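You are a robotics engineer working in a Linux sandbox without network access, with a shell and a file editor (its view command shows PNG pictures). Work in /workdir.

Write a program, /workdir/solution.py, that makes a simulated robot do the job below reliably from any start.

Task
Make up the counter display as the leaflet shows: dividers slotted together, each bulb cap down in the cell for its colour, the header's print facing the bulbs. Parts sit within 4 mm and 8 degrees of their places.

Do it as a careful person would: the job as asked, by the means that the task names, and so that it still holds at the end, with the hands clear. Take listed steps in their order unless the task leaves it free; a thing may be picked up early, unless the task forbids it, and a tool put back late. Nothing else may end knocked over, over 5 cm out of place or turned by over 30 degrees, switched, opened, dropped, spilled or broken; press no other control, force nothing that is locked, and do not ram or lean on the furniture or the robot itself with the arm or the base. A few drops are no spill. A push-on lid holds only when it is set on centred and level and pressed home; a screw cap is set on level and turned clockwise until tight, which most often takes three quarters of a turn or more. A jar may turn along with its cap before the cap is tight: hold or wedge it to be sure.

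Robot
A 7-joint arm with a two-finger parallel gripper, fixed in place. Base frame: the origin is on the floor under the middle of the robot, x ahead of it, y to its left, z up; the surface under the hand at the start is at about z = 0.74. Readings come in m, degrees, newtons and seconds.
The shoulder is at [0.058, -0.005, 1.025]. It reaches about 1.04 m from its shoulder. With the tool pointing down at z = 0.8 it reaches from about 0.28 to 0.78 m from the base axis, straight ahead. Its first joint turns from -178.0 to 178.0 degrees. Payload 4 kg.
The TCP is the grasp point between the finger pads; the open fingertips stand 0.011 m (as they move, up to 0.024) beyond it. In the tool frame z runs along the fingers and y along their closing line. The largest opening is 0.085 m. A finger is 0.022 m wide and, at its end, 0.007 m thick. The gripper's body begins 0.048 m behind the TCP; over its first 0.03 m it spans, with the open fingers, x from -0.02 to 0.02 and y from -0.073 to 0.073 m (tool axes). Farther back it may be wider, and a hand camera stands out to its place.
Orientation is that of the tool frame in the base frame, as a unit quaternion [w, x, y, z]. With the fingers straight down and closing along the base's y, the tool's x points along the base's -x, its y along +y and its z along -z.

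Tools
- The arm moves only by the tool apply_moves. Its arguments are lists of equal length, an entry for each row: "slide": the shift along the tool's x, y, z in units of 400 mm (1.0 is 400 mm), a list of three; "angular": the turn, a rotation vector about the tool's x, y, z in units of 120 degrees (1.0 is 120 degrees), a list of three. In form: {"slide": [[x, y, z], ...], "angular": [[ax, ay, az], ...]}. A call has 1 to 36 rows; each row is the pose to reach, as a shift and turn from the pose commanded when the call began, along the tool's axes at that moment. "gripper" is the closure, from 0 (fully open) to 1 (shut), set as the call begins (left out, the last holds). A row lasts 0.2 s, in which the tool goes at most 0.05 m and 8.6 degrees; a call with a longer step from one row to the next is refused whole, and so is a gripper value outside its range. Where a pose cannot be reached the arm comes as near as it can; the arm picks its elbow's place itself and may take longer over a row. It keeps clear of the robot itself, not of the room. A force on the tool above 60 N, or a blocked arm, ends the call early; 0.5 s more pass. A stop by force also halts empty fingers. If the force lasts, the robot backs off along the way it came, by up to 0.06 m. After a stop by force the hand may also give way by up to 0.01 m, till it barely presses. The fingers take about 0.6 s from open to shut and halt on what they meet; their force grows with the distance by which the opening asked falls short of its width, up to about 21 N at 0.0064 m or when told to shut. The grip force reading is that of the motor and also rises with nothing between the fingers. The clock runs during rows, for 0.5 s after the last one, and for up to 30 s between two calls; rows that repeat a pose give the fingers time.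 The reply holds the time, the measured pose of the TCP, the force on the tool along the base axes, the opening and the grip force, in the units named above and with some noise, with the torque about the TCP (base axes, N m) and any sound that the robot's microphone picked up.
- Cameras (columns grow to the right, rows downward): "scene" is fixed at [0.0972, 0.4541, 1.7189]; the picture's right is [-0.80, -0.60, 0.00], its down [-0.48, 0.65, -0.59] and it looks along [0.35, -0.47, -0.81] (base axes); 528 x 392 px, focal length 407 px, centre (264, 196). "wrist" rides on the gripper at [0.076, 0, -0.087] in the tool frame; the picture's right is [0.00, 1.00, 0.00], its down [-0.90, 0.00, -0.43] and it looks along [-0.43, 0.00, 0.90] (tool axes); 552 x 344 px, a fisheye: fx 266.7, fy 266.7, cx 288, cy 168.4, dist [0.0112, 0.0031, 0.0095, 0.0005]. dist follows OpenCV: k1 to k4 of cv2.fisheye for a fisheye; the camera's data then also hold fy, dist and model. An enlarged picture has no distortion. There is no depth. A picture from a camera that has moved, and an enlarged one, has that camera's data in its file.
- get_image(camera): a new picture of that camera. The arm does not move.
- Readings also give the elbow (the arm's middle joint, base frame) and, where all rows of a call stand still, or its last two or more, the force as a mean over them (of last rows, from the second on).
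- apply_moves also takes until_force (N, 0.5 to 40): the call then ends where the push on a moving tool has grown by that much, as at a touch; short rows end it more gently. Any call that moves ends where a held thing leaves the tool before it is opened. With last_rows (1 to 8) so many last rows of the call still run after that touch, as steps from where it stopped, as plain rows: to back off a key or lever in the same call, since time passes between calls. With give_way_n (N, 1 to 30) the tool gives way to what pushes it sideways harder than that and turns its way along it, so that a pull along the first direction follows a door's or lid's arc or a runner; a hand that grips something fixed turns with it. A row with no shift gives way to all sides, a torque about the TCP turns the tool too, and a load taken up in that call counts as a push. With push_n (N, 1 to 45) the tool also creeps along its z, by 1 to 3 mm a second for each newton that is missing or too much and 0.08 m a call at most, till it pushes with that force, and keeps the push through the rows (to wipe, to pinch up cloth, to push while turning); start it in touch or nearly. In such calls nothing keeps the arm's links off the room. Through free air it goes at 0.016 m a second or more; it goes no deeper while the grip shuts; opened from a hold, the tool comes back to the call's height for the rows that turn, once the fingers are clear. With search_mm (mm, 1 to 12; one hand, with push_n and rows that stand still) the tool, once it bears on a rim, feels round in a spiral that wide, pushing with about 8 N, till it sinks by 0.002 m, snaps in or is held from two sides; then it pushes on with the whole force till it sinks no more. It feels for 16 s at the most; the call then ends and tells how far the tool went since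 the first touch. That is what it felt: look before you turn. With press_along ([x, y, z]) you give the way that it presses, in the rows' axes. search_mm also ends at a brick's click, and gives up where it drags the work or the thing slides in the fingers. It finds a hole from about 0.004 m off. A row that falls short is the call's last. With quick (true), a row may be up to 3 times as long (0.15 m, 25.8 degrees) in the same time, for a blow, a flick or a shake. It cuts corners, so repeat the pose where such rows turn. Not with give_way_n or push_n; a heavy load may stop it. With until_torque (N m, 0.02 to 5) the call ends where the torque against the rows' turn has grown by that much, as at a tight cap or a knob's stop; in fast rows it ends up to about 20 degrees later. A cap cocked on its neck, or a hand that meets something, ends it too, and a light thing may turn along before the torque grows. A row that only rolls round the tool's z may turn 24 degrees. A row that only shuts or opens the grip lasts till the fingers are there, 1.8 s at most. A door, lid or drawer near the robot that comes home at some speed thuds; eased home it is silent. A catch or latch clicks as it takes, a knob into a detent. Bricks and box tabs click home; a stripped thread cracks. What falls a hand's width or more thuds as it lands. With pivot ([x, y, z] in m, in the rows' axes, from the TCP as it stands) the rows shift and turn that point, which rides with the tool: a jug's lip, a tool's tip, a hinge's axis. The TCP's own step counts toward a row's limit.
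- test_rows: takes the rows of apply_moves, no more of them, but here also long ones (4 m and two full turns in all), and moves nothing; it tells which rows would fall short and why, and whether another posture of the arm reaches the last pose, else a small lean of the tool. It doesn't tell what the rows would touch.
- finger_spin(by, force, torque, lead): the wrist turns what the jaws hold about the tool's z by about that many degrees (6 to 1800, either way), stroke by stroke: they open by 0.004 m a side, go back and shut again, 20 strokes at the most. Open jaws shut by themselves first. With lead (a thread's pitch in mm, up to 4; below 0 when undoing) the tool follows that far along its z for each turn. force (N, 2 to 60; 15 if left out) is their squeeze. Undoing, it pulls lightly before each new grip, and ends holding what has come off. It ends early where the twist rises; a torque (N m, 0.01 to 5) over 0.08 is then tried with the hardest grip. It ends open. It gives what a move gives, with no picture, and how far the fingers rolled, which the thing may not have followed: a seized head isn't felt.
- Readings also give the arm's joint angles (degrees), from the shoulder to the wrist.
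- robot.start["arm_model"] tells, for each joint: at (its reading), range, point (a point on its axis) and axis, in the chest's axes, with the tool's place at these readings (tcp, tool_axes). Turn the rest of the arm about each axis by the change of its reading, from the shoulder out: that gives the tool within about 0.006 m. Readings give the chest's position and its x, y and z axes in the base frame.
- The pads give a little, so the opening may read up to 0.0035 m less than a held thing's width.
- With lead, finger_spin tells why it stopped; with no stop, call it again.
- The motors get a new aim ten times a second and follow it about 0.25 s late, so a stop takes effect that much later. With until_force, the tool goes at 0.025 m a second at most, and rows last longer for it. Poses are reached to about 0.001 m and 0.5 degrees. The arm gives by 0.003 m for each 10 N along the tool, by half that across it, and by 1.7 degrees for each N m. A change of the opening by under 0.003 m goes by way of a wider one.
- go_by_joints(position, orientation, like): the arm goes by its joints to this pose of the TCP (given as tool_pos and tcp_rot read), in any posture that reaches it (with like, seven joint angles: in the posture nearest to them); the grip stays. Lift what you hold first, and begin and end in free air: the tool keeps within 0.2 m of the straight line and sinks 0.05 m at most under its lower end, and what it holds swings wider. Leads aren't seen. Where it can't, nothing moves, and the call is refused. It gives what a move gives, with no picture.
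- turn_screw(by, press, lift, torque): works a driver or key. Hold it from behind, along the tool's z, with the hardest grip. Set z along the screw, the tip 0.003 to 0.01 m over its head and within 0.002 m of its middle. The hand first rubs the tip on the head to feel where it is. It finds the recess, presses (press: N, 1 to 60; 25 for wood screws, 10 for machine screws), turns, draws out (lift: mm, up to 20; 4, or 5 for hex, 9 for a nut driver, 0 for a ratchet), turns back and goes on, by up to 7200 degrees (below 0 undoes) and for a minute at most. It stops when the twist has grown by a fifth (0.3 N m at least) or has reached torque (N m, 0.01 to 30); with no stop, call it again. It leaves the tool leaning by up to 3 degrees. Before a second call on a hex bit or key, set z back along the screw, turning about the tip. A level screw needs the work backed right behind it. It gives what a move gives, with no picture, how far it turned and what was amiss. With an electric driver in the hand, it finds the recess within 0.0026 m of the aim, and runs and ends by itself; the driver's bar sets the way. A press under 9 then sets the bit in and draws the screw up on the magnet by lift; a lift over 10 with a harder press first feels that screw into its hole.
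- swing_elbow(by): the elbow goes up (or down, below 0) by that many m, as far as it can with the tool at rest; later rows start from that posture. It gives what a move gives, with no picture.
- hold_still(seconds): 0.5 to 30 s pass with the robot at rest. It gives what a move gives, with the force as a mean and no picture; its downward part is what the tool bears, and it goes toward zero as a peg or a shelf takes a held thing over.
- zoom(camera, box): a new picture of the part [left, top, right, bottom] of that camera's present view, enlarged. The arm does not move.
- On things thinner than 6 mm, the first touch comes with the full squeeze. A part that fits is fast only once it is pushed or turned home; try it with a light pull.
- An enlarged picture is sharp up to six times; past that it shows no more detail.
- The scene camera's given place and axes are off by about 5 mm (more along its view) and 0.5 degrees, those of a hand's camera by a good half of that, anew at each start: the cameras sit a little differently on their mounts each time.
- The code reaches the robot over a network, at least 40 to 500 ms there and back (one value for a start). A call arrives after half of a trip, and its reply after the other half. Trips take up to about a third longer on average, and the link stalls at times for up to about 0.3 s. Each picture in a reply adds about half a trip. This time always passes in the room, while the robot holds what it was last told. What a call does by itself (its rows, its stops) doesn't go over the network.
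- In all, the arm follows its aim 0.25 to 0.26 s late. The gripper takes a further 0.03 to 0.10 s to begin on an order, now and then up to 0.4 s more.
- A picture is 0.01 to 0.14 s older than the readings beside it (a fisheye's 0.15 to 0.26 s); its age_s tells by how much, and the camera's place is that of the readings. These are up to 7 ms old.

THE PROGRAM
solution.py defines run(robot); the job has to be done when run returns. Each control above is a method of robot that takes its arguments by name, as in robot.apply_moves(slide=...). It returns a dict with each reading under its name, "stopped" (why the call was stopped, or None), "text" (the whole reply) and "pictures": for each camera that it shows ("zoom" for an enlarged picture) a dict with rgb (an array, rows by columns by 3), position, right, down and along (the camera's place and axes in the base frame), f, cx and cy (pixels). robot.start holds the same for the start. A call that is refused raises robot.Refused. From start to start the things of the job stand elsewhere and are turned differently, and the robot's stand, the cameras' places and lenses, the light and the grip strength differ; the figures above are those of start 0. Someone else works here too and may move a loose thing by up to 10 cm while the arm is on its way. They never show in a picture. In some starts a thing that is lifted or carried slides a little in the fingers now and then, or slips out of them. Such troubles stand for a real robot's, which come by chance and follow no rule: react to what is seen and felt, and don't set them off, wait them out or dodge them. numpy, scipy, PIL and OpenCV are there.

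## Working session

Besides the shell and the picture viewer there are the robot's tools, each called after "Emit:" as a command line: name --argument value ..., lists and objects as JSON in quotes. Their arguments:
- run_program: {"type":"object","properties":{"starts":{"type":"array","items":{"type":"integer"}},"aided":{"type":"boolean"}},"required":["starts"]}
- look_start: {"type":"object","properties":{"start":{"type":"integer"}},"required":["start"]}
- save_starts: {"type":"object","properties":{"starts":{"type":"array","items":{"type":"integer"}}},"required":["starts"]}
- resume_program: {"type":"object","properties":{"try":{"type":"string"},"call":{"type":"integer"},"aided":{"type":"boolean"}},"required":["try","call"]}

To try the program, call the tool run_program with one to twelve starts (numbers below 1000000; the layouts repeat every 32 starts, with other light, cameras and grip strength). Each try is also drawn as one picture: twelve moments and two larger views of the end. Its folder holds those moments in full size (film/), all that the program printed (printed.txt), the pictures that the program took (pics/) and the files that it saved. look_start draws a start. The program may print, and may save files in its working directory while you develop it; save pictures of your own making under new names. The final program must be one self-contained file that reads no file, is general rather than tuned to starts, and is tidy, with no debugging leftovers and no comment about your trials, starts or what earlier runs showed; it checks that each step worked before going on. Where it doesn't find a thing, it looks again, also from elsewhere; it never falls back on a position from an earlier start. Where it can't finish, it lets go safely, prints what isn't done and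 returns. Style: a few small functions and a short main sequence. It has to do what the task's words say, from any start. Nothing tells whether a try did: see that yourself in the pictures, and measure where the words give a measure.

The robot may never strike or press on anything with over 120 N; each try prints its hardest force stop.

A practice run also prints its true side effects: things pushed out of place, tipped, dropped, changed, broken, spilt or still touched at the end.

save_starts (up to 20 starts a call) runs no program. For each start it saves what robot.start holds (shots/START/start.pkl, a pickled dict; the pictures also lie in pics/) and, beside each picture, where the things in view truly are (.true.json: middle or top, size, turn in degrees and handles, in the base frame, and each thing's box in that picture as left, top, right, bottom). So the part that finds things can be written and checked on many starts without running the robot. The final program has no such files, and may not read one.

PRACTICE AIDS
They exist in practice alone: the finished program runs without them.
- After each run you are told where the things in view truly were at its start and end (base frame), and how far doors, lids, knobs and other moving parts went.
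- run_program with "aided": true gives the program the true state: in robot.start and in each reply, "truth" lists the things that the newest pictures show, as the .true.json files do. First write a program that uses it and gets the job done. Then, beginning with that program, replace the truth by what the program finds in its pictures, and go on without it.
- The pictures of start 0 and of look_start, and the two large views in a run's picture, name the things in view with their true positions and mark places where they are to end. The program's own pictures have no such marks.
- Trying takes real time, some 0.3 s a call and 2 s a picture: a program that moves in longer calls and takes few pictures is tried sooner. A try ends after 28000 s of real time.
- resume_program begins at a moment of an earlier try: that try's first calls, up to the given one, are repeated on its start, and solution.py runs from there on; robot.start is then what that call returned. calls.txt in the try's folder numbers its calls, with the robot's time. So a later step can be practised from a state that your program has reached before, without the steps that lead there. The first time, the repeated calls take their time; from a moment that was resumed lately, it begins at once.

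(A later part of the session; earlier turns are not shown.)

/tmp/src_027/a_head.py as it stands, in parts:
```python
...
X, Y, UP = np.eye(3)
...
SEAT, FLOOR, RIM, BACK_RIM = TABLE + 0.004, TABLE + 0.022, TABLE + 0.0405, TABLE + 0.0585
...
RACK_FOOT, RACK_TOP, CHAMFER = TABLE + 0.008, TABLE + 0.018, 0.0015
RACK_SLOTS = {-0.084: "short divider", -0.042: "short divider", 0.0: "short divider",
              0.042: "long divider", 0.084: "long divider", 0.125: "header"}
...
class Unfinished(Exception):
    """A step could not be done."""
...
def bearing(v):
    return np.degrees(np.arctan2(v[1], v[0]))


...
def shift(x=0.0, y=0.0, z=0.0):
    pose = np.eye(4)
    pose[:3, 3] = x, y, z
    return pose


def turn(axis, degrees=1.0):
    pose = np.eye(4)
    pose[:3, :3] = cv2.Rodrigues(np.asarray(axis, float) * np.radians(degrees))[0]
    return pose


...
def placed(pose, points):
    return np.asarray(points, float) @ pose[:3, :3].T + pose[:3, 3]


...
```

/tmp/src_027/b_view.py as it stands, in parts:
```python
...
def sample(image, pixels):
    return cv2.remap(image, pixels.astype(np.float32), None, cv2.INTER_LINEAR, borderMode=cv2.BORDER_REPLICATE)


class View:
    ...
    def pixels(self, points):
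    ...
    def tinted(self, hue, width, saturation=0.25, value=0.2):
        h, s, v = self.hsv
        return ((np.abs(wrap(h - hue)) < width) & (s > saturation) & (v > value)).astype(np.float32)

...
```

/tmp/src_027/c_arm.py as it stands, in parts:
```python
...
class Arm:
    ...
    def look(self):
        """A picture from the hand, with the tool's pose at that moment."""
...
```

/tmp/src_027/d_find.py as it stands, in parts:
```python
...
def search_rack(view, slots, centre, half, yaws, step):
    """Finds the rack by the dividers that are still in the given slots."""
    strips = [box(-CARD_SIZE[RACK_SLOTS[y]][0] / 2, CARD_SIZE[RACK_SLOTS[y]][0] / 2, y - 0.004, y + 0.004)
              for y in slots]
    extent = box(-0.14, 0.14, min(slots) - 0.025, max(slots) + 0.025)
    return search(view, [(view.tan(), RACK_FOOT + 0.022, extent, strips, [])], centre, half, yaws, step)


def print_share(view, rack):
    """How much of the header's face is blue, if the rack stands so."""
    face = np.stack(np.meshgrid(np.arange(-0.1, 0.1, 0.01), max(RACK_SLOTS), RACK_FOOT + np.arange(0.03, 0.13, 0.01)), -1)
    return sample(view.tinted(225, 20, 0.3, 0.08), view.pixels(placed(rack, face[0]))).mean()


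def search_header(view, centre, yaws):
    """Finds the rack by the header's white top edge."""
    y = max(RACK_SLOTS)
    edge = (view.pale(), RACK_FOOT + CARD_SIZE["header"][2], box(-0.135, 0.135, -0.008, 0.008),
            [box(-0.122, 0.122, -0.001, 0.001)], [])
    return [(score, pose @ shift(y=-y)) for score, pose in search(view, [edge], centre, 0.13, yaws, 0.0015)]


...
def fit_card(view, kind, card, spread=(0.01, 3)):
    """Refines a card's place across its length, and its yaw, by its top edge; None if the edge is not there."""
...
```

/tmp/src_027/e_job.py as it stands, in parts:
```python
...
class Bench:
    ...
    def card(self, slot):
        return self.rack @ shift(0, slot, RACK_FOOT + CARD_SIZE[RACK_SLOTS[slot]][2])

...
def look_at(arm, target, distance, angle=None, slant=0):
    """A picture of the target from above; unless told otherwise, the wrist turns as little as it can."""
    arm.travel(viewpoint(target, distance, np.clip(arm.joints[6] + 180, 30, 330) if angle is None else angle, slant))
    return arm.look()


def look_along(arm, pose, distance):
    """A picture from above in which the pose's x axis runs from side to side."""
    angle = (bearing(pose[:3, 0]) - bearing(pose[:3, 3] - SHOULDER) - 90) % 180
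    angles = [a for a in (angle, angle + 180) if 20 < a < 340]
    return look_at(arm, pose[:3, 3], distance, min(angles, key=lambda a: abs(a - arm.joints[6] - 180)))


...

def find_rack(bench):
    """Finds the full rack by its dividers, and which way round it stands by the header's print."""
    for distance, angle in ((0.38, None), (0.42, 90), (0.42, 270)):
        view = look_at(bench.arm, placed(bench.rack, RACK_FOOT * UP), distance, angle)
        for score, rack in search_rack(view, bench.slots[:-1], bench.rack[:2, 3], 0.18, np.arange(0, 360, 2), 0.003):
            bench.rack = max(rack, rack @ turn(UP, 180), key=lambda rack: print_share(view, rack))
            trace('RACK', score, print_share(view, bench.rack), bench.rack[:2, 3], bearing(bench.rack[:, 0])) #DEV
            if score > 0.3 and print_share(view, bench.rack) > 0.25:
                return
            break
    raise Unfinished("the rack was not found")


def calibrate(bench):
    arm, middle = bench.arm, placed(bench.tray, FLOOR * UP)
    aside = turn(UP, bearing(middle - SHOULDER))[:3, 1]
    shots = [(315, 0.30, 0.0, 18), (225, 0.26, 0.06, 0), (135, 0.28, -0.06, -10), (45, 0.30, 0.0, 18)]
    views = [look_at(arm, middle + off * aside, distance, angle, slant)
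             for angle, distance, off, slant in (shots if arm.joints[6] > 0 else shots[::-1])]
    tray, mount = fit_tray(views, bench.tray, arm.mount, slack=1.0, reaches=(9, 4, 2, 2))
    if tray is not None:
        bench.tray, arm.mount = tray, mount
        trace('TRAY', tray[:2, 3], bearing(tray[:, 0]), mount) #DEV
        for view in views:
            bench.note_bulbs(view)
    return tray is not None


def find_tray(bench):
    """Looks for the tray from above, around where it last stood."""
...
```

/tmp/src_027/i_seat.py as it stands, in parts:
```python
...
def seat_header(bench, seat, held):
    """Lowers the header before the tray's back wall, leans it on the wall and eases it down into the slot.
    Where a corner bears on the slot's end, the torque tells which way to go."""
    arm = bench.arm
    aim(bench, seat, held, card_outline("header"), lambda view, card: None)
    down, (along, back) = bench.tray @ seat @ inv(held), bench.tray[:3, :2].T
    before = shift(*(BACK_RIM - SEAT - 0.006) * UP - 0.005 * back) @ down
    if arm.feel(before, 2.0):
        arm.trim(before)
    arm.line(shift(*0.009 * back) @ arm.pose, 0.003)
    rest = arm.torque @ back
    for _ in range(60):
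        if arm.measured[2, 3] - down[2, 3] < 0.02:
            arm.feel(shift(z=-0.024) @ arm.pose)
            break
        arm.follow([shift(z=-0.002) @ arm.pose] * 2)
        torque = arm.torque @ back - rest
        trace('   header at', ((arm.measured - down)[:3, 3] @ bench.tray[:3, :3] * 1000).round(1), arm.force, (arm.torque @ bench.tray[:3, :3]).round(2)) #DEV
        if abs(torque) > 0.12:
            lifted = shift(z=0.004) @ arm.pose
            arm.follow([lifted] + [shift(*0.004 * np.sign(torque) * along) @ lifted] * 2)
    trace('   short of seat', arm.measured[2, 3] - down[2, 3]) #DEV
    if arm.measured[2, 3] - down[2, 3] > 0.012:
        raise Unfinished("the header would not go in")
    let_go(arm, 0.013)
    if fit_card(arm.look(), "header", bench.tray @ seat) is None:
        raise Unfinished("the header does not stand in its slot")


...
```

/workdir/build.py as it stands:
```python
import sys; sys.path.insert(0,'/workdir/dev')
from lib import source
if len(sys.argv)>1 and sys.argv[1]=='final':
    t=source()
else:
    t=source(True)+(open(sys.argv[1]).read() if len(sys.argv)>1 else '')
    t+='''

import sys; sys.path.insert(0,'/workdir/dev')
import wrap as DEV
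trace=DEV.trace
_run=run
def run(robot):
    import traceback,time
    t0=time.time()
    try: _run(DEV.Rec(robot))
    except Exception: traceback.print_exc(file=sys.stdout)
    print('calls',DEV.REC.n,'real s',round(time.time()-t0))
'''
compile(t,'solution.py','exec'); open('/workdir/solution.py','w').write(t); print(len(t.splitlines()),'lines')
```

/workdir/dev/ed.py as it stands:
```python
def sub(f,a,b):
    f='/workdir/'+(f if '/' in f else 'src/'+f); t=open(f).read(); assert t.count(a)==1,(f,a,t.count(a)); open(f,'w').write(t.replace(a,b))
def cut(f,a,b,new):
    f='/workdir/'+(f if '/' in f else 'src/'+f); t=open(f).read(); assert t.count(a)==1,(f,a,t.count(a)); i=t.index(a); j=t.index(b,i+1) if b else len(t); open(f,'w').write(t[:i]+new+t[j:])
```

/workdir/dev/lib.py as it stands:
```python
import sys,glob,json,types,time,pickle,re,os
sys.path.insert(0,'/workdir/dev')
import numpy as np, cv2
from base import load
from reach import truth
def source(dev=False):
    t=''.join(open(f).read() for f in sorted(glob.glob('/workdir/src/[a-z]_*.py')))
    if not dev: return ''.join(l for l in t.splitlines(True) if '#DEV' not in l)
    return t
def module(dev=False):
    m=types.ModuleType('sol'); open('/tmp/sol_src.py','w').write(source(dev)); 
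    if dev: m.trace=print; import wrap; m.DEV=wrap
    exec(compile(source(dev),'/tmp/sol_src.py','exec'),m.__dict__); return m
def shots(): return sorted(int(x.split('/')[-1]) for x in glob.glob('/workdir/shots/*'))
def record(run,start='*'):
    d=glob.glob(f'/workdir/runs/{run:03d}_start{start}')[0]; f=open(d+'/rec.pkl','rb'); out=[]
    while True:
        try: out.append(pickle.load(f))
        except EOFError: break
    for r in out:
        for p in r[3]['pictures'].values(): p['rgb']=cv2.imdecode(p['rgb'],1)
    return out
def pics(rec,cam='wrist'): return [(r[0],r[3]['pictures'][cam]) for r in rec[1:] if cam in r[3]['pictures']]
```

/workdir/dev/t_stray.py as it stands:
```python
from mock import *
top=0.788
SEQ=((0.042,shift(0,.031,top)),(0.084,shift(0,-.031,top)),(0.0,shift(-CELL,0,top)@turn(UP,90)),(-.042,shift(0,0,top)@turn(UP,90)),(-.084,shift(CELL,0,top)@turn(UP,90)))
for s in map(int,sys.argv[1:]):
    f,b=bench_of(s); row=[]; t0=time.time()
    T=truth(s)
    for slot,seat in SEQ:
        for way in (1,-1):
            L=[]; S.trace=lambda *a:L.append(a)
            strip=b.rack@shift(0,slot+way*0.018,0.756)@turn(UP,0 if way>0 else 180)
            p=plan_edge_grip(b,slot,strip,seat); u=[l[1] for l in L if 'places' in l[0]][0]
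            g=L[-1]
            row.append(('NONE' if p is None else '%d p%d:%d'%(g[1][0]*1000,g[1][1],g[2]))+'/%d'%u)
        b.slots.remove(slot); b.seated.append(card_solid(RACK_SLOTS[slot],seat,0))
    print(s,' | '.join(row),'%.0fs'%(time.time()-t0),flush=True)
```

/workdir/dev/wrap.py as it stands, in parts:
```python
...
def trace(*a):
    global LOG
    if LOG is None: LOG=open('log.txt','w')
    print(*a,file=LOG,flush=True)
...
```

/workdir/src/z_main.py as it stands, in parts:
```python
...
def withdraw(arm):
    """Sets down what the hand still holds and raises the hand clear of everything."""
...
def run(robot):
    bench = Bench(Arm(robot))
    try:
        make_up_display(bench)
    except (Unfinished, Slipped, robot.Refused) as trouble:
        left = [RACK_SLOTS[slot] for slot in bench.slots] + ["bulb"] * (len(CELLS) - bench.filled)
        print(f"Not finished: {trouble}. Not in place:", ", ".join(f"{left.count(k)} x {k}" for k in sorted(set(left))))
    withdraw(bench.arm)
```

View /workdir/v/a.png

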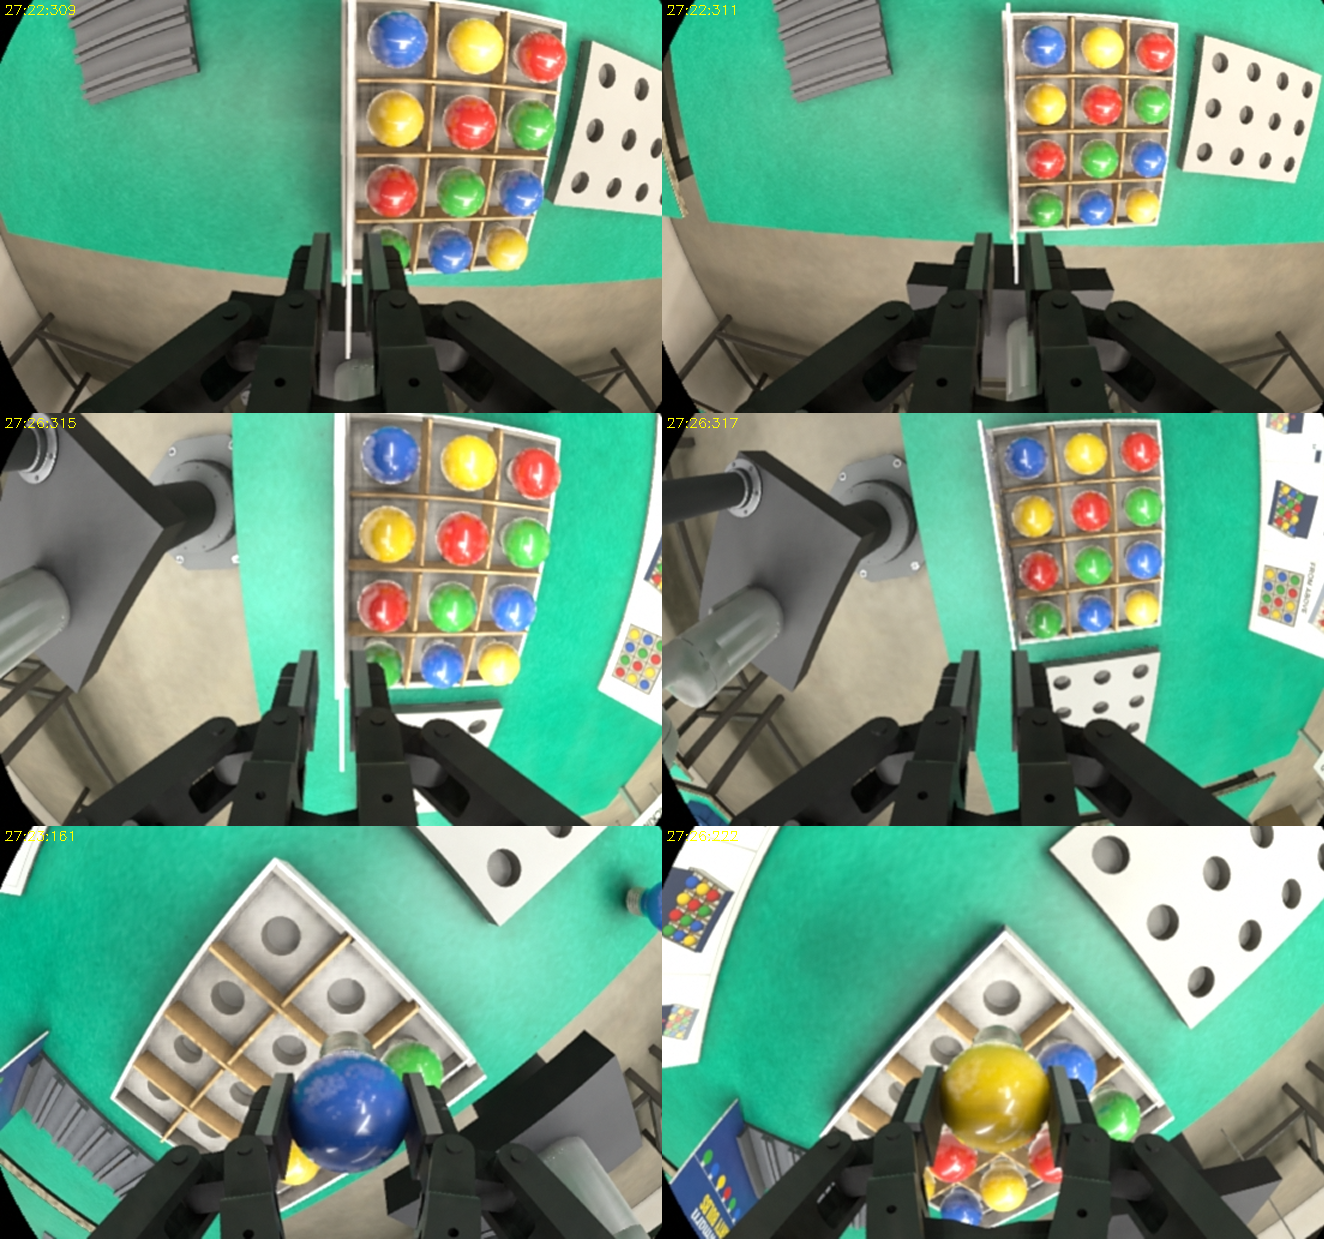

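```bash
cd /workdir && ls runs/027_start22 runs/027_start22/film | head -40; cat > /tmp/e.py <<'EOF'
import sys; sys.path.insert(0,'/workdir/dev')
from ed import *
cut('d_find.py','def print_share','def search_header','''def print_share(view, header):
    """How much of the header's face shows the print's blue, if it stands so."""
    face = np.stack(np.meshgrid(np.arange(-0.1, 0.1, 0.01), 0, np.arange(-0.11, -0.015, 0.01)), -1)[0]
    return sample(view.tinted(225, 20, 0.3, 0.08), view.pixels(placed(header, face))).mean()


''')
cut('e_job.py','def find_rack','def calibrate','''def find_rack(bench):
    """Finds the full rack by its dividers, and which way round it stands by the header's print."""
    header = inv(bench.rack) @ bench.card(max(RACK_SLOTS))
    for distance, angle in ((0.38, None), (0.42, 90), (0.42, 270)):
        view = look_at(bench.arm, placed(bench.rack, RACK_FOOT * UP), distance, angle)
        for score, rack in search_rack(view, bench.slots[:-1], bench.rack[:2, 3], 0.18, np.arange(0, 360, 2), 0.003)[:1]:
            bench.rack = max(rack, rack @ turn(UP, 180), key=lambda rack: print_share(view, rack @ header))
            trace('RACK', score, print_share(view, bench.rack @ header), bench.rack[:2, 3], bearing(bench.rack[:, 0])) #DEV
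            if score > 0.3 and print_share(view, bench.rack @ header) > 0.25:
                return
    raise Unfinished("the rack was not found")


''')
sub('i_seat.py','''    if fit_card(arm.look(), "header", bench.tray @ seat) is None:
        raise Unfinished("the header does not stand in its slot")
''','''    view = look_along(arm, bench.tray @ shift(z=FLOOR) @ turn(UP, 90), 0.36)
    trace('NOTE header print', print_share(view, bench.tray @ seat), fit_card(view, "header", bench.tray @ seat) is not None) #DEV
    if print_share(view, bench.tray @ seat) < 0.25:
        raise Unfinished("the header's print is not seen behind the bulbs")
''')
sub('f_put.py','''        if tray is not None:
            bench.tray = tray
            return held if seen is None else inv(view.tool) @ seen
        find_tray(bench)
''','''        held = held if seen is None else inv(view.tool) @ seen
        if tray is not None:
            bench.tray = tray
            break
        find_tray(bench)
''')
sub('z_main.py','''    withdraw(bench.arm)
''','''        withdraw(bench.arm)
''')
EOF
python /tmp/e.py; grep -h "^RACK" runs/027*/log.txt | cut -c1-40; ./lg.sh 027_start25 84 135 170
```

```text
runs/027_start22:
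calls.txt
film
film.png
log.txt
pics
printed.txt
rec.pkl
solution.py

runs/027_start22/film:
00_0s.png
01_30s.png
02_57s.png
03_86s.png
04_114s.png
05_167s.png
06_211s.png
07_272s.png
08_343s.png
09_449s.png
10_563s.png
11_695s.png
RACK 0.61518145 0.65390134 [0.571 0.294]
RACK 0.47809052 0.62135744 [0.52  0.427]
RACK 0.58823836 0.603125 [0.075 0.642] -
RACK 0.6050636 0.70974123 [0.207 0.616] 
RACK 0.55756897 0.587041 [0.022 0.707] -
RACK 0.6478358 0.5115234 [0.201 0.592] -
RACK 0.60793096 0.57161134 [0.193 0.605]
RACK 0.63372684 0.68646973 [0.106 0.681]
RACK 0.66227883 0.72563475 [0.406 0.337]
  #84 mv {gripper: 1.0, rows: 1} t=180.6 p=[-0.0032, 0.6104, 0.7874] F=[-0.5, 0.1, -0.5] w=0.0026 g=32.1  
  #85 mv {rows: 7} t=182.8 p=[-0.0024, 0.6103, 0.8179] F=[-0.6, -0.2, -0.6] w=0.0026 g=32.2  
  #86 mv {rows: 20} t=185.0 p=[0.083, 0.5765, 0.9691] F=[4.9, 1.1, 0.6] w=0.0001 g=30.8 stopped in row 8: the held thing left the tool stopped in row 8: the held thing le
NOTE card slipped
  #87 mv {gripper: 0.776, rows: 1} t=186.3 p=[0.0768, 0.5769, 0.9682] F=[-0.8, 1.0, -0.5] w=0.0188 g=0.0  
  #88 mv {rows: 5} t=188.1 p=[0.0774, 0.5762, 1.0176] F=[-1.0, 0.5, 0.0] w=0.0188 g=0.0  
  #89 mv {rows: 13} t=191.6 p=[0.0684, 0.5711, 1.0199] F=[0.3, -0.3, 0.8] w=0.0188 g=0.1  
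  #90 img
   stray 0.80204815 [0.0223 0.6107 0.774 ]
  #91 mv {rows: 7} t=197.0 p=[-0.0044, 0.5934, 0.9126] F=[-0.5, -0.1, -0.2] w=0.0188 g=0.1  
  #92 img
   strip fit [-0.0001  0.0003 -0.0011  0.3514 -0.0053  0.0194] [1.     0.6667 1.     0.75  ] [np.float32(0.45123804), np.float32(0.0109529495)]
NOTE strip 0.88 [0.018 0.608 0.757] top toward 34 slope 0.4
   TRUE strip err mm [ 0.3 -0.3 -2.9] {name: short divider, centre: [0.018, 0.608, 0.754], size: [0.184, 0.003, 0.026], yaw: -56.0, tilt: 112, foot_top_z: [0.748, 0.76]}
GRIP (0.014, 180, 0, -45, 0) 44.83165104566889
GRIP (-0.014, 0, 0, -45, 180) 42.418594150130644
GRIP (0.014, 180, 0, -45, 0) 44.85171198046581
GRIP (-0.014, 0, 0, -45, 180) 42.45070715857817
GRIP (0.014, 180, 0, -45, 0) 41.95869301531687
GRIP (-0.014, 0, 0, -45, 180) 43.03867007514023
GRIP (0.014, 180, 0, -45, 0) 41.98039654211244
GRIP (-0.014, 0, 0, -45, 180) 43.06658252660215
   places 8
GRIP ((-0.089), 0, 0, 3) 21.97319256776059
  #93 mv {gripper: 0.635, rows: 20} t=205.1 p=[-0.0334, 0.682, 0.8075] F=[-0.4, 0.1, -0.3] w=0.0307 g=0.0  
  #94 mv {rows: 2} t=206.3 p=[-0.0322, 0.6814, 0.8071] F=[0.5, 0.3, 0.4] w=0.0307 g=0.2  
  #95 mv {rows: 2} t=207.6 p=[-0.0312, 0.6823, 0.8072] F=[-0.8, -1.1, -0.4] w=0.0307 g=0.1  
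  #96 mv {uf: 3.0, rows: 14} t=211.2 p=[-0.031, 0.6824, 0.7676] F=[-1.0, -0.8, -0.4] w=0.0307 g=0.0  
  #97 mv {gripper: 1.0, rows: 1} t=212.4 p=[-0.031, 0.6823, 0.7675] F=[0.6, 0.1, 0.1] w=0.0247 g=37.6  
  #98 mv {rows: 8} t=214.8 p=[-0.0309, 0.6815, 0.8025] F=[-0.8, -0.5, -0.1] w=0.0247 g=37.5  
  #99 mv {rows: 22} t=220.2 p=[0.3482, 0.3364, 0.8389] F=[0.4, -0.7, -0.4] w=0.0247 g=37.6  
  #100 img
   tray fit [-0.     -0.0001  0.0398] [(0, 3), (12, 17), (24, 24), (18, 20), (57, 68)]
   held None tray [-0.     -0.0001]
   TRUE held divider moved in hand mm (tool axes) [ -0.2   0.2 -10.9] left after look None tilt 112
  #101 mv {uf: 3.0, rows: 9} t=223.7 p=[0.3488, 0.3396, 0.7988] F=[-0.7, 0.3, 0.6] w=0.0026 g=31.4 stopped in row 9: force; the commanded pose now lies on the rows line, 
NOTE flipped
  #102 mv {rows: 7} t=225.9 p=[0.3462, 0.3442, 0.8025] F=[0.1, -0.8, -0.1] w=0.0026 g=32.4  
  #103 mv {gripper: 0.588, rows: 1} t=227.2 p=[0.3458, 0.3441, 0.8025] F=[-0.7, -0.7, -0.4] w=0.0346 g=0.1  
  #104 mv {rows: 5} t=229.0 p=[0.3365, 0.3571, 0.8468] F=[-0.1, -0.6, 0.1] w=0.0346 g=0.0  
  #105 mv {rows: 19} t=233.7 p=[0.2597, 0.3113, 0.9288] F=[0.1, 0.5, 0.9] w=0.0346 g=0.1  
  #106 img
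   strip fit [ -0.0089   0.0005   0.0307 -13.2536  -6.5068  -0.0726] [0.2917 0.0417 0.7083 1.    ] [np.float32(0.036213815), np.float32(0.02624771)]
   strip none 0.4572807
  #107 mv {rows: 16} t=238.5 p=[0.2511, 0.3062, 1.0212] F=[0.2, -0.6, -0.2] w=0.0346 g=0.1  
  #108 img
   stray 0.58978194 [0.2693 0.2994 0.79  ]
  #109 mv {rows: 15} t=245.8 p=[0.2826, 0.2707, 0.9284] F=[0.1, 0.5, 0.6] w=0.0346 g=0.0  
  #110 img
   strip fit [ 0.0021  0.0009  0.0012  2.6081 -1.0421  0.0245] [0.9167 0.9583 0.7917 0.9167] [np.float32(0.32977724), np.float32(0.024787009)]
NOTE strip 0.64 [0.269 0.301 0.791] top toward -64 slope 2.6
   TRUE strip err mm [ 1.1  0.7 -2.2] {name: short divider, centre: [0.268, 0.3, 0.789], size: [0.184, 0.003, 0.026], yaw: -154.0, tilt: 90, foot_top_z: [0.788, 0.791]}
GRIP (0.014, 180, 0, -45, 0) 44.83227337861118
GRIP (-0.014, 0, 0, -45, 180) 42.417782921808566
GRIP (0.014, 180, 0, -45, 0) 44.85234130749019
GRIP (-0.014, 0, 0, -45, 180) 42.44987216529674
GRIP (0.014, 180, 0, -45, 0) 41.95932272490397
GRIP (-0.014, 0, 0, -45, 180) 43.03786189248181
GRIP (0.014, 180, 0, -45, 0) 41.98103677772364
GRIP (-0.014, 0, 0, -45, 180) 43.06575409612576
   places 8
GRIP ((-0.077875), 0, 0, 1) 7.7875
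  #111 mv {gripper: 0.635, rows: 19} t=253.2 p=[0.3405, 0.336, 0.8392] F=[-0.5, -0.2, 0.0] w=0.0307 g=0.0  
  #112 mv {rows: 2} t=254.4 p=[0.3418, 0.3357, 0.8392] F=[-0.2, 0.2, 0.2] w=0.0307 g=0.0  
  #113 mv {uf: 3.0, rows: 14} t=258.1 p=[0.3392, 0.335, 0.7979] F=[-0.3, -0.5, -0.4] w=0.0307 g=0.0  
  #114 mv {gripper: 1.0, rows: 1} t=259.3 p=[0.3394, 0.3351, 0.7981] F=[-0.6, 0.4, -0.2] w=0.0259 g=38.1  
  #115 mv {rows: 8} t=261.7 p=[0.3399, 0.3347, 0.8327] F=[-0.2, 0.0, 0.5] w=0.0259 g=37.8  
  #116 mv {rows: 5} t=263.5 p=[0.3509, 0.3389, 0.8385] F=[0.1, 0.8, 0.3] w=0.0259 g=38.0  
  #117 img
   tray fit [ 0.0001  0.     -0.0162] [(1, 5), (11, 15), (24, 24), (18, 19), (57, 69)]
   held None tray [0.0001 0.    ]
   TRUE held divider moved in hand mm (tool axes) [ -2.   -0.  -11.2] left after look None tilt 90
  #118 mv {uf: 3.0, rows: 9} t=267.0 p=[0.3504, 0.339, 0.802] F=[-1.0, 0.1, 0.3] w=0.0259 g=38.2 stopped in row 9: force; the commanded pose now lies on the rows line, as
  #119 mv {gripper: 0.588, rows: 1} t=268.2 p=[0.3496, 0.3392, 0.8019] F=[-0.2, -0.4, -0.2] w=0.0353 g=0.1  
  #120 mv {rows: 5} t=270.0 p=[0.3509, 0.3396, 0.8521] F=[-0.3, 0.5, 0.6] w=0.0353 g=0.1  
  #121 mv {rows: 19} t=274.7 p=[0.3068, 0.2677, 0.9284] F=[-0.7, 0.3, 0.5] w=0.0353 g=0.1  
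  #122 img
   strip fit [-0.0019 -0.0008  0.0011 -1.3863 -0.5201  0.0187] [0.9583 0.9583 0.9583 0.9583] [np.float32(0.011610687), np.float32(0.31542605)]
NOTE strip 0.59 [0.287 0.293 0.791] top toward -54 slope 1.4
   TRUE strip err mm [ 1.2  0.6 -2.2] {name: short divider, centre: [0.286, 0.292, 0.789], size: [0.184, 0.003, 0.026], yaw: -144.0, tilt: 90, foot_top_z: [0.788, 0.791]}
GRIP (-0.014, 0, 0, -45, 180) 42.424249126625895
  #123 mv {gripper: 0.635, rows: 20} t=280.7 p=[0.3214, 0.2683, 0.8306] F=[0.5, -0.1, -0.5] w=0.0313 g=0.0  
  #124 mv {uf: 4.0, rows: 10} t=283.5 p=[0.3027, 0.2943, 0.7975] F=[0.4, -1.0, 1.1] w=0.0313 g=0.1  
  #125 mv {gripper: 0.788, rows: 1} t=284.8 p=[0.3029, 0.2942, 0.798] F=[-0.1, 1.5, 2.5] w=0.0187 g=1.3  
  #126 mv {rows: 4} t=286.4 p=[0.303, 0.2941, 0.798] F=[-0.8, 0.9, 2.9] w=0.0187 g=1.1  
  #127 mv {gripper: 0.841, rows: 1} t=288.1 p=[0.3025, 0.2946, 0.8] F=[0.3, 1.3, 4.3] w=0.0138 g=2.4  
  #128 mv {rows: 4} t=289.7 p=[0.3026, 0.2956, 0.7999] F=[-0.3, 0.0, 0.1] w=0.0133 g=0.7  
  #129 mv {gripper: 0.894, rows: 1} t=290.9 p=[0.3018, 0.2961, 0.8008] F=[-1.1, 1.3, 3.1] w=0.0091 g=1.5  
  #130 mv {rows: 4} t=292.5 p=[0.3009, 0.2974, 0.8018] F=[1.1, 0.8, 0.4] w=0.0084 g=0.1  
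  #131 mv {gripper: 0.941, rows: 1} t=294.1 p=[0.3007, 0.2976, 0.8023] F=[-0.5, 0.4, 1.4] w=0.0051 g=1.4  
  #132 mv {rows: 4} t=295.6 p=[0.301, 0.2976, 0.8023] F=[-0.1, 1.0, 0.9] w=0.0047 g=0.3  
  #133 mv {rows: 9} t=298.3 p=[0.2927, 0.3106, 0.8102] F=[-0.4, 0.0, 1.2] w=0.0047 g=0.0  
  #134 mv {uf: 4.0, rows: 4} t=299.9 p=[0.2914, 0.3115, 0.8285] F=[0.1, 0.0, -0.2] w=0.0047 g=0.0  
  #135 mv {gripper: 1.0, rows: 1} t=301.1 p=[0.2914, 0.3115, 0.8282] F=[-0.7, 0.2, -0.5] w=0.0023 g=32.2  
```

```bash
cd /workdir && for r in $(ls runs | cut -c1-3 | sort -u); do for d in runs/${r}_start*; do [ -f $d/log.txt ] && awk -v d=$d '/gripper.: 1.0/{g++} /left the tool/{print d, "grip#" g, $1, $0 ~ /w=/ ? substr($0, index($0,"p="), 30) : ""}' $d/log.txt; done; done; ls runs | wc -l; for r in $(ls runs | cut -c1-3 | sort -u); do echo -n "$r:$(ls -d runs/${r}_* | wc -l) "; done
```

```text
runs/014_start5 grip#1 #21 p=[0.5426, 0.3633, 0.9716] F=[
runs/020_start20 grip#3 #53 p=[0.4347, 0.4608, 0.8185] F=[
runs/021_start5 grip#5 #90 p=[0.4085, 0.0484, 0.8087] F=[
runs/021_start5 grip#7 #112 p=[0.4052, 0.0487, 0.81] F=[1.
runs/024_start7 grip#6 #103 p=[0.4249, -0.0983, 0.801] F=[
runs/024_start7 grip#8 #138 p=[0.479, -0.0959, 0.8043] F=[
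runs/025_start7 grip#5 #109 p=[0.4792, -0.1141, 0.8054] F=
runs/026_start16 grip#5 #127 p=[0.2639, 0.3518, 0.8302] F=[
runs/026_start16 grip#6 #158 p=[0.2615, 0.3491, 0.8329] F=[
runs/026_start16 grip#7 #187 p=[0.2604, 0.3489, 0.8235] F=[
runs/026_start5 grip#2 #36 p=[0.561, 0.2555, 0.7736] F=[-
runs/026_start5 grip#3 #61 p=[0.5143, 0.046, 0.8046] F=[0
runs/026_start7 grip#5 #106 p=[0.4766, -0.094, 0.8046] F=[
runs/026_start7 grip#8 #164 p=[0.4197, -0.1654, 0.8014] F=
runs/027_start25 grip#5 #86 p=[0.083, 0.5765, 0.9691] F=[4
runs/027_start27 grip#1 #22 p=[0.1072, 0.677, 0.9702] F=[-
69
003:1 004:1 006:1 007:1 008:1 010:1 011:5 012:1 013:1 014:4 015:8 016:1 017:4 018:2 019:6 020:8 021:2 022:2 023:2 024:2 025:2 026:4 027:9 
```

```bash
cd /workdir && python build.py && cd dev && (timeout 550 python t_stray.py $(seq 0 15) > /tmp/ts_a.txt 2>&1 & timeout 550 python t_stray.py $(seq 16 31) > /tmp/ts_b.txt 2>&1; wait); cat /tmp/ts_a.txt /tmp/ts_b.txt
```

```text
1399 lines
0 NONE/4 | -124 p0:12/4 | NONE/4 | NONE/4 | 89 p24:23/8 | NONE/8 | 89 p24:23/8 | NONE/8 | 89 p24:23/8 | -89 p-24:23/8 15s
1 NONE/4 | -124 p0:12/4 | NONE/4 | -124 p-24:57/4 | 89 p32:19/8 | -89 p-32:66/8 | 89 p0:24/8 | NONE/8 | 89 p0:24/8 | -89 p0:24/8 16s
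2 NONE/4 | -124 p0:12/4 | NONE/4 | NONE/4 | 89 p0:24/8 | NONE/8 | 89 p24:23/8 | NONE/8 | -89 p0:24/8 | 89 p24:23/8 18s
3 124 p40:53/4 | -124 p0:12/4 | 124 p32:57/4 | -124 p-24:19/4 | 89 p32:19/6 | -89 p-32:66/6 | 89 p24:23/6 | -89 p-32:82/6 | 89 p24:23/6 | 89 p0:24/6 41s
4 NONE/4 | -124 p0:12/4 | NONE/4 | NONE/4 | 89 p24:23/8 | NONE/8 | 89 p24:23/8 | NONE/8 | 89 p24:23/8 | -89 p-24:23/8 19s
5 124 p32:73/4 | -124 p0:12/4 | NONE/4 | -124 p-24:41/4 | 89 p24:23/8 | -89 p-32:66/8 | 89 p24:23/8 | -89 p-32:69/8 | 89 p32:19/8 | 89 p24:23/8 16s
6 NONE/4 | -124 p0:12/4 | NONE/4 | NONE/4 | 89 p24:23/8 | NONE/8 | 89 p24:23/8 | NONE/8 | 89 p24:23/8 | -89 p-24:23/8 24s
7 -124 p-32:69/4 | -124 p0:12/4 | 124 p32:44/4 | 124 p24:19/4 | -89 p-32:19/8 | 89 p32:66/8 | -89 p-32:19/8 | 89 p32:66/8 | -89 p-32:19/8 | 89 p32:19/8 18s
8 NONE/4 | -124 p0:12/4 | NONE/4 | NONE/4 | 89 p24:23/8 | NONE/8 | 89 p24:23/8 | NONE/8 | 89 p24:23/8 | -89 p-24:23/8 19s
9 NONE/4 | -124 p0:12/4 | NONE/4 | NONE/4 | -89 p0:24/8 | NONE/8 | 89 p24:23/8 | NONE/8 | 89 p24:23/8 | 89 p24:23/8 23s
10 124 p40:50/3 | -124 p0:12/3 | 124 p32:44/3 | -124 p-24:19/3 | 89 p32:19/8 | -89 p-40:49/8 | 89 p32:19/8 | -89 p-32:66/8 | 89 p24:23/8 | -89 p-24:23/8 47s
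11 NONE/4 | -124 p0:12/4 | NONE/4 | -124 p-24:19/4 | -89 p-32:19/8 | -89 p-32:66/8 | -89 p-32:19/8 | -89 p-32:66/8 | 89 p32:19/8 | 89 p32:19/8 16s
12 NONE/4 | -124 p0:12/4 | NONE/4 | -124 p-24:41/4 | 89 p0:24/8 | -89 p-32:67/8 | 89 p0:24/8 | -89 p-32:66/8 | 89 p32:19/8 | -89 p-32:19/8 16s
13 124 p32:69/4 | -124 p0:12/4 | NONE/4 | -124 p-24:19/4 | 89 p24:23/8 | NONE/8 | 89 p24:23/8 | NONE/8 | -89 p-24:23/8 | 89 p24:23/8 15s
14 124 p32:69/2 | -124 p0:12/2 | NONE/2 | -124 p-24:19/2 | 89 p32:19/4 | -89 p-40:37/4 | 89 p32:19/4 | -89 p-32:66/4 | 89 p32:19/4 | 89 p32:19/4 33s
15 NONE/4 | -124 p0:12/4 | NONE/4 | -124 p-24:19/4 | -89 p-24:23/8 | NONE/8 | 89 p24:23/8 | NONE/8 | -89 p-24:23/8 | 89 p24:23/8 16s
16 124 p40:40/3 | -124 p0:12/3 | 124 p48:55/3 | -124 p-24:19/3 | 89 p32:19/7 | -89 p-40:37/7 | 89 p32:19/7 | -89 p-40:37/7 | 89 p32:19/7 | -89 p-32:19/7 38s
17 NONE/4 | -124 p0:12/4 | NONE/4 | NONE/4 | -89 p-32:19/8 | 89 p32:66/8 | -89 p-32:19/8 | 89 p32:66/8 | -89 p-32:19/8 | 89 p32:19/8 17s
18 NONE/2 | -124 p0:12/2 | NONE/2 | -124 p-24:35/2 | 89 p0:24/4 | -89 p-40:37/4 | 89 p0:24/4 | -89 p-40:37/4 | -89 p-32:19/4 | -89 p-32:19/4 37s
19 124 p40:40/3 | -124 p0:12/3 | 124 p48:81/3 | -124 p-24:19/3 | -89 p-32:19/7 | -89 p-40:37/7 | -89 p-32:19/7 | 89 p40:37/7 | -89 p-32:19/7 | 89 p32:19/7 47s
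20 124 p40:40/4 | -124 p0:12/4 | 124 p32:77/4 | -124 p-24:19/4 | 89 p32:19/8 | -89 p-40:37/8 | 89 p32:19/8 | -89 p-40:48/8 | 89 p32:19/8 | -89 p-32:19/8 43s
21 124 p40:40/4 | -124 p0:12/4 | 124 p32:59/4 | -124 p-24:19/4 | 89 p32:19/6 | -89 p-40:56/6 | 89 p32:19/6 | -89 p-32:71/6 | 89 p24:23/6 | -89 p-24:23/6 56s
22 124 p32:98/4 | -124 p0:12/4 | 124 p32:44/4 | -124 p-24:19/4 | 89 p32:19/6 | -89 p-40:37/6 | 89 p32:19/6 | 89 p40:37/6 | 89 p32:19/6 | -89 p-32:19/6 48s
23 NONE/4 | -124 p0:12/4 | NONE/4 | -124 p-24:19/4 | 89 p32:21/8 | -89 p-32:66/8 | 89 p32:19/8 | -89 p-32:66/8 | 89 p32:19/8 | -89 p-32:21/8 18s
24 NONE/4 | -124 p0:12/4 | NONE/4 | -124 p-24:19/4 | 89 p0:24/8 | -89 p-32:66/8 | 89 p0:24/8 | -89 p-32:66/8 | -89 p0:24/8 | 89 p0:24/8 18s
25 124 p32:85/4 | -124 p0:12/4 | 124 p32:87/4 | -124 p-24:47/4 | 89 p32:19/8 | -89 p-32:66/8 | 89 p32:19/8 | -89 p-32:66/8 | 89 p32:19/8 | -89 p-32:19/8 18s
26 NONE/4 | -124 p0:12/4 | NONE/4 | NONE/4 | 89 p32:19/8 | 89 p32:66/8 | -89 p-32:19/8 | 89 p32:66/8 | -89 p-32:19/8 | 89 p32:19/8 15s
27 NONE/2 | -124 p0:12/2 | NONE/2 | -124 p-24:19/2 | 89 p0:24/4 | -89 p-40:37/4 | 89 p0:24/4 | -89 p-40:37/4 | 89 p0:24/4 | -89 p-32:19/4 29s
28 NONE/2 | -124 p0:12/2 | 124 p40:128/2 | -124 p-24:38/2 | 89 p32:19/4 | -89 p-32:66/4 | 89 p32:19/4 | -89 p-32:66/4 | 89 p32:19/4 | -89 p-32:19/4 38s
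29 NONE/4 | -124 p0:12/4 | NONE/4 | NONE/4 | 89 p24:23/8 | NONE/8 | 89 p24:23/8 | NONE/8 | 89 p24:23/8 | -89 p-24:23/8 15s
30 124 p40:40/3 | -124 p0:12/3 | 124 p32:44/3 | -124 p-24:19/3 | 89 p32:19/6 | -89 p-32:66/6 | 89 p32:19/6 | -89 p-32:66/6 | 89 p32:19/6 | -89 p-32:19/6 36s
31 NONE/4 | -124 p0:12/4 | NONE/4 | -124 p-24:37/4 | 89 p24:23/8 | NONE/8 | 89 p24:23/8 | NONE/8 | -89 p-24:23/8 | 89 p32:19/8 13s
```

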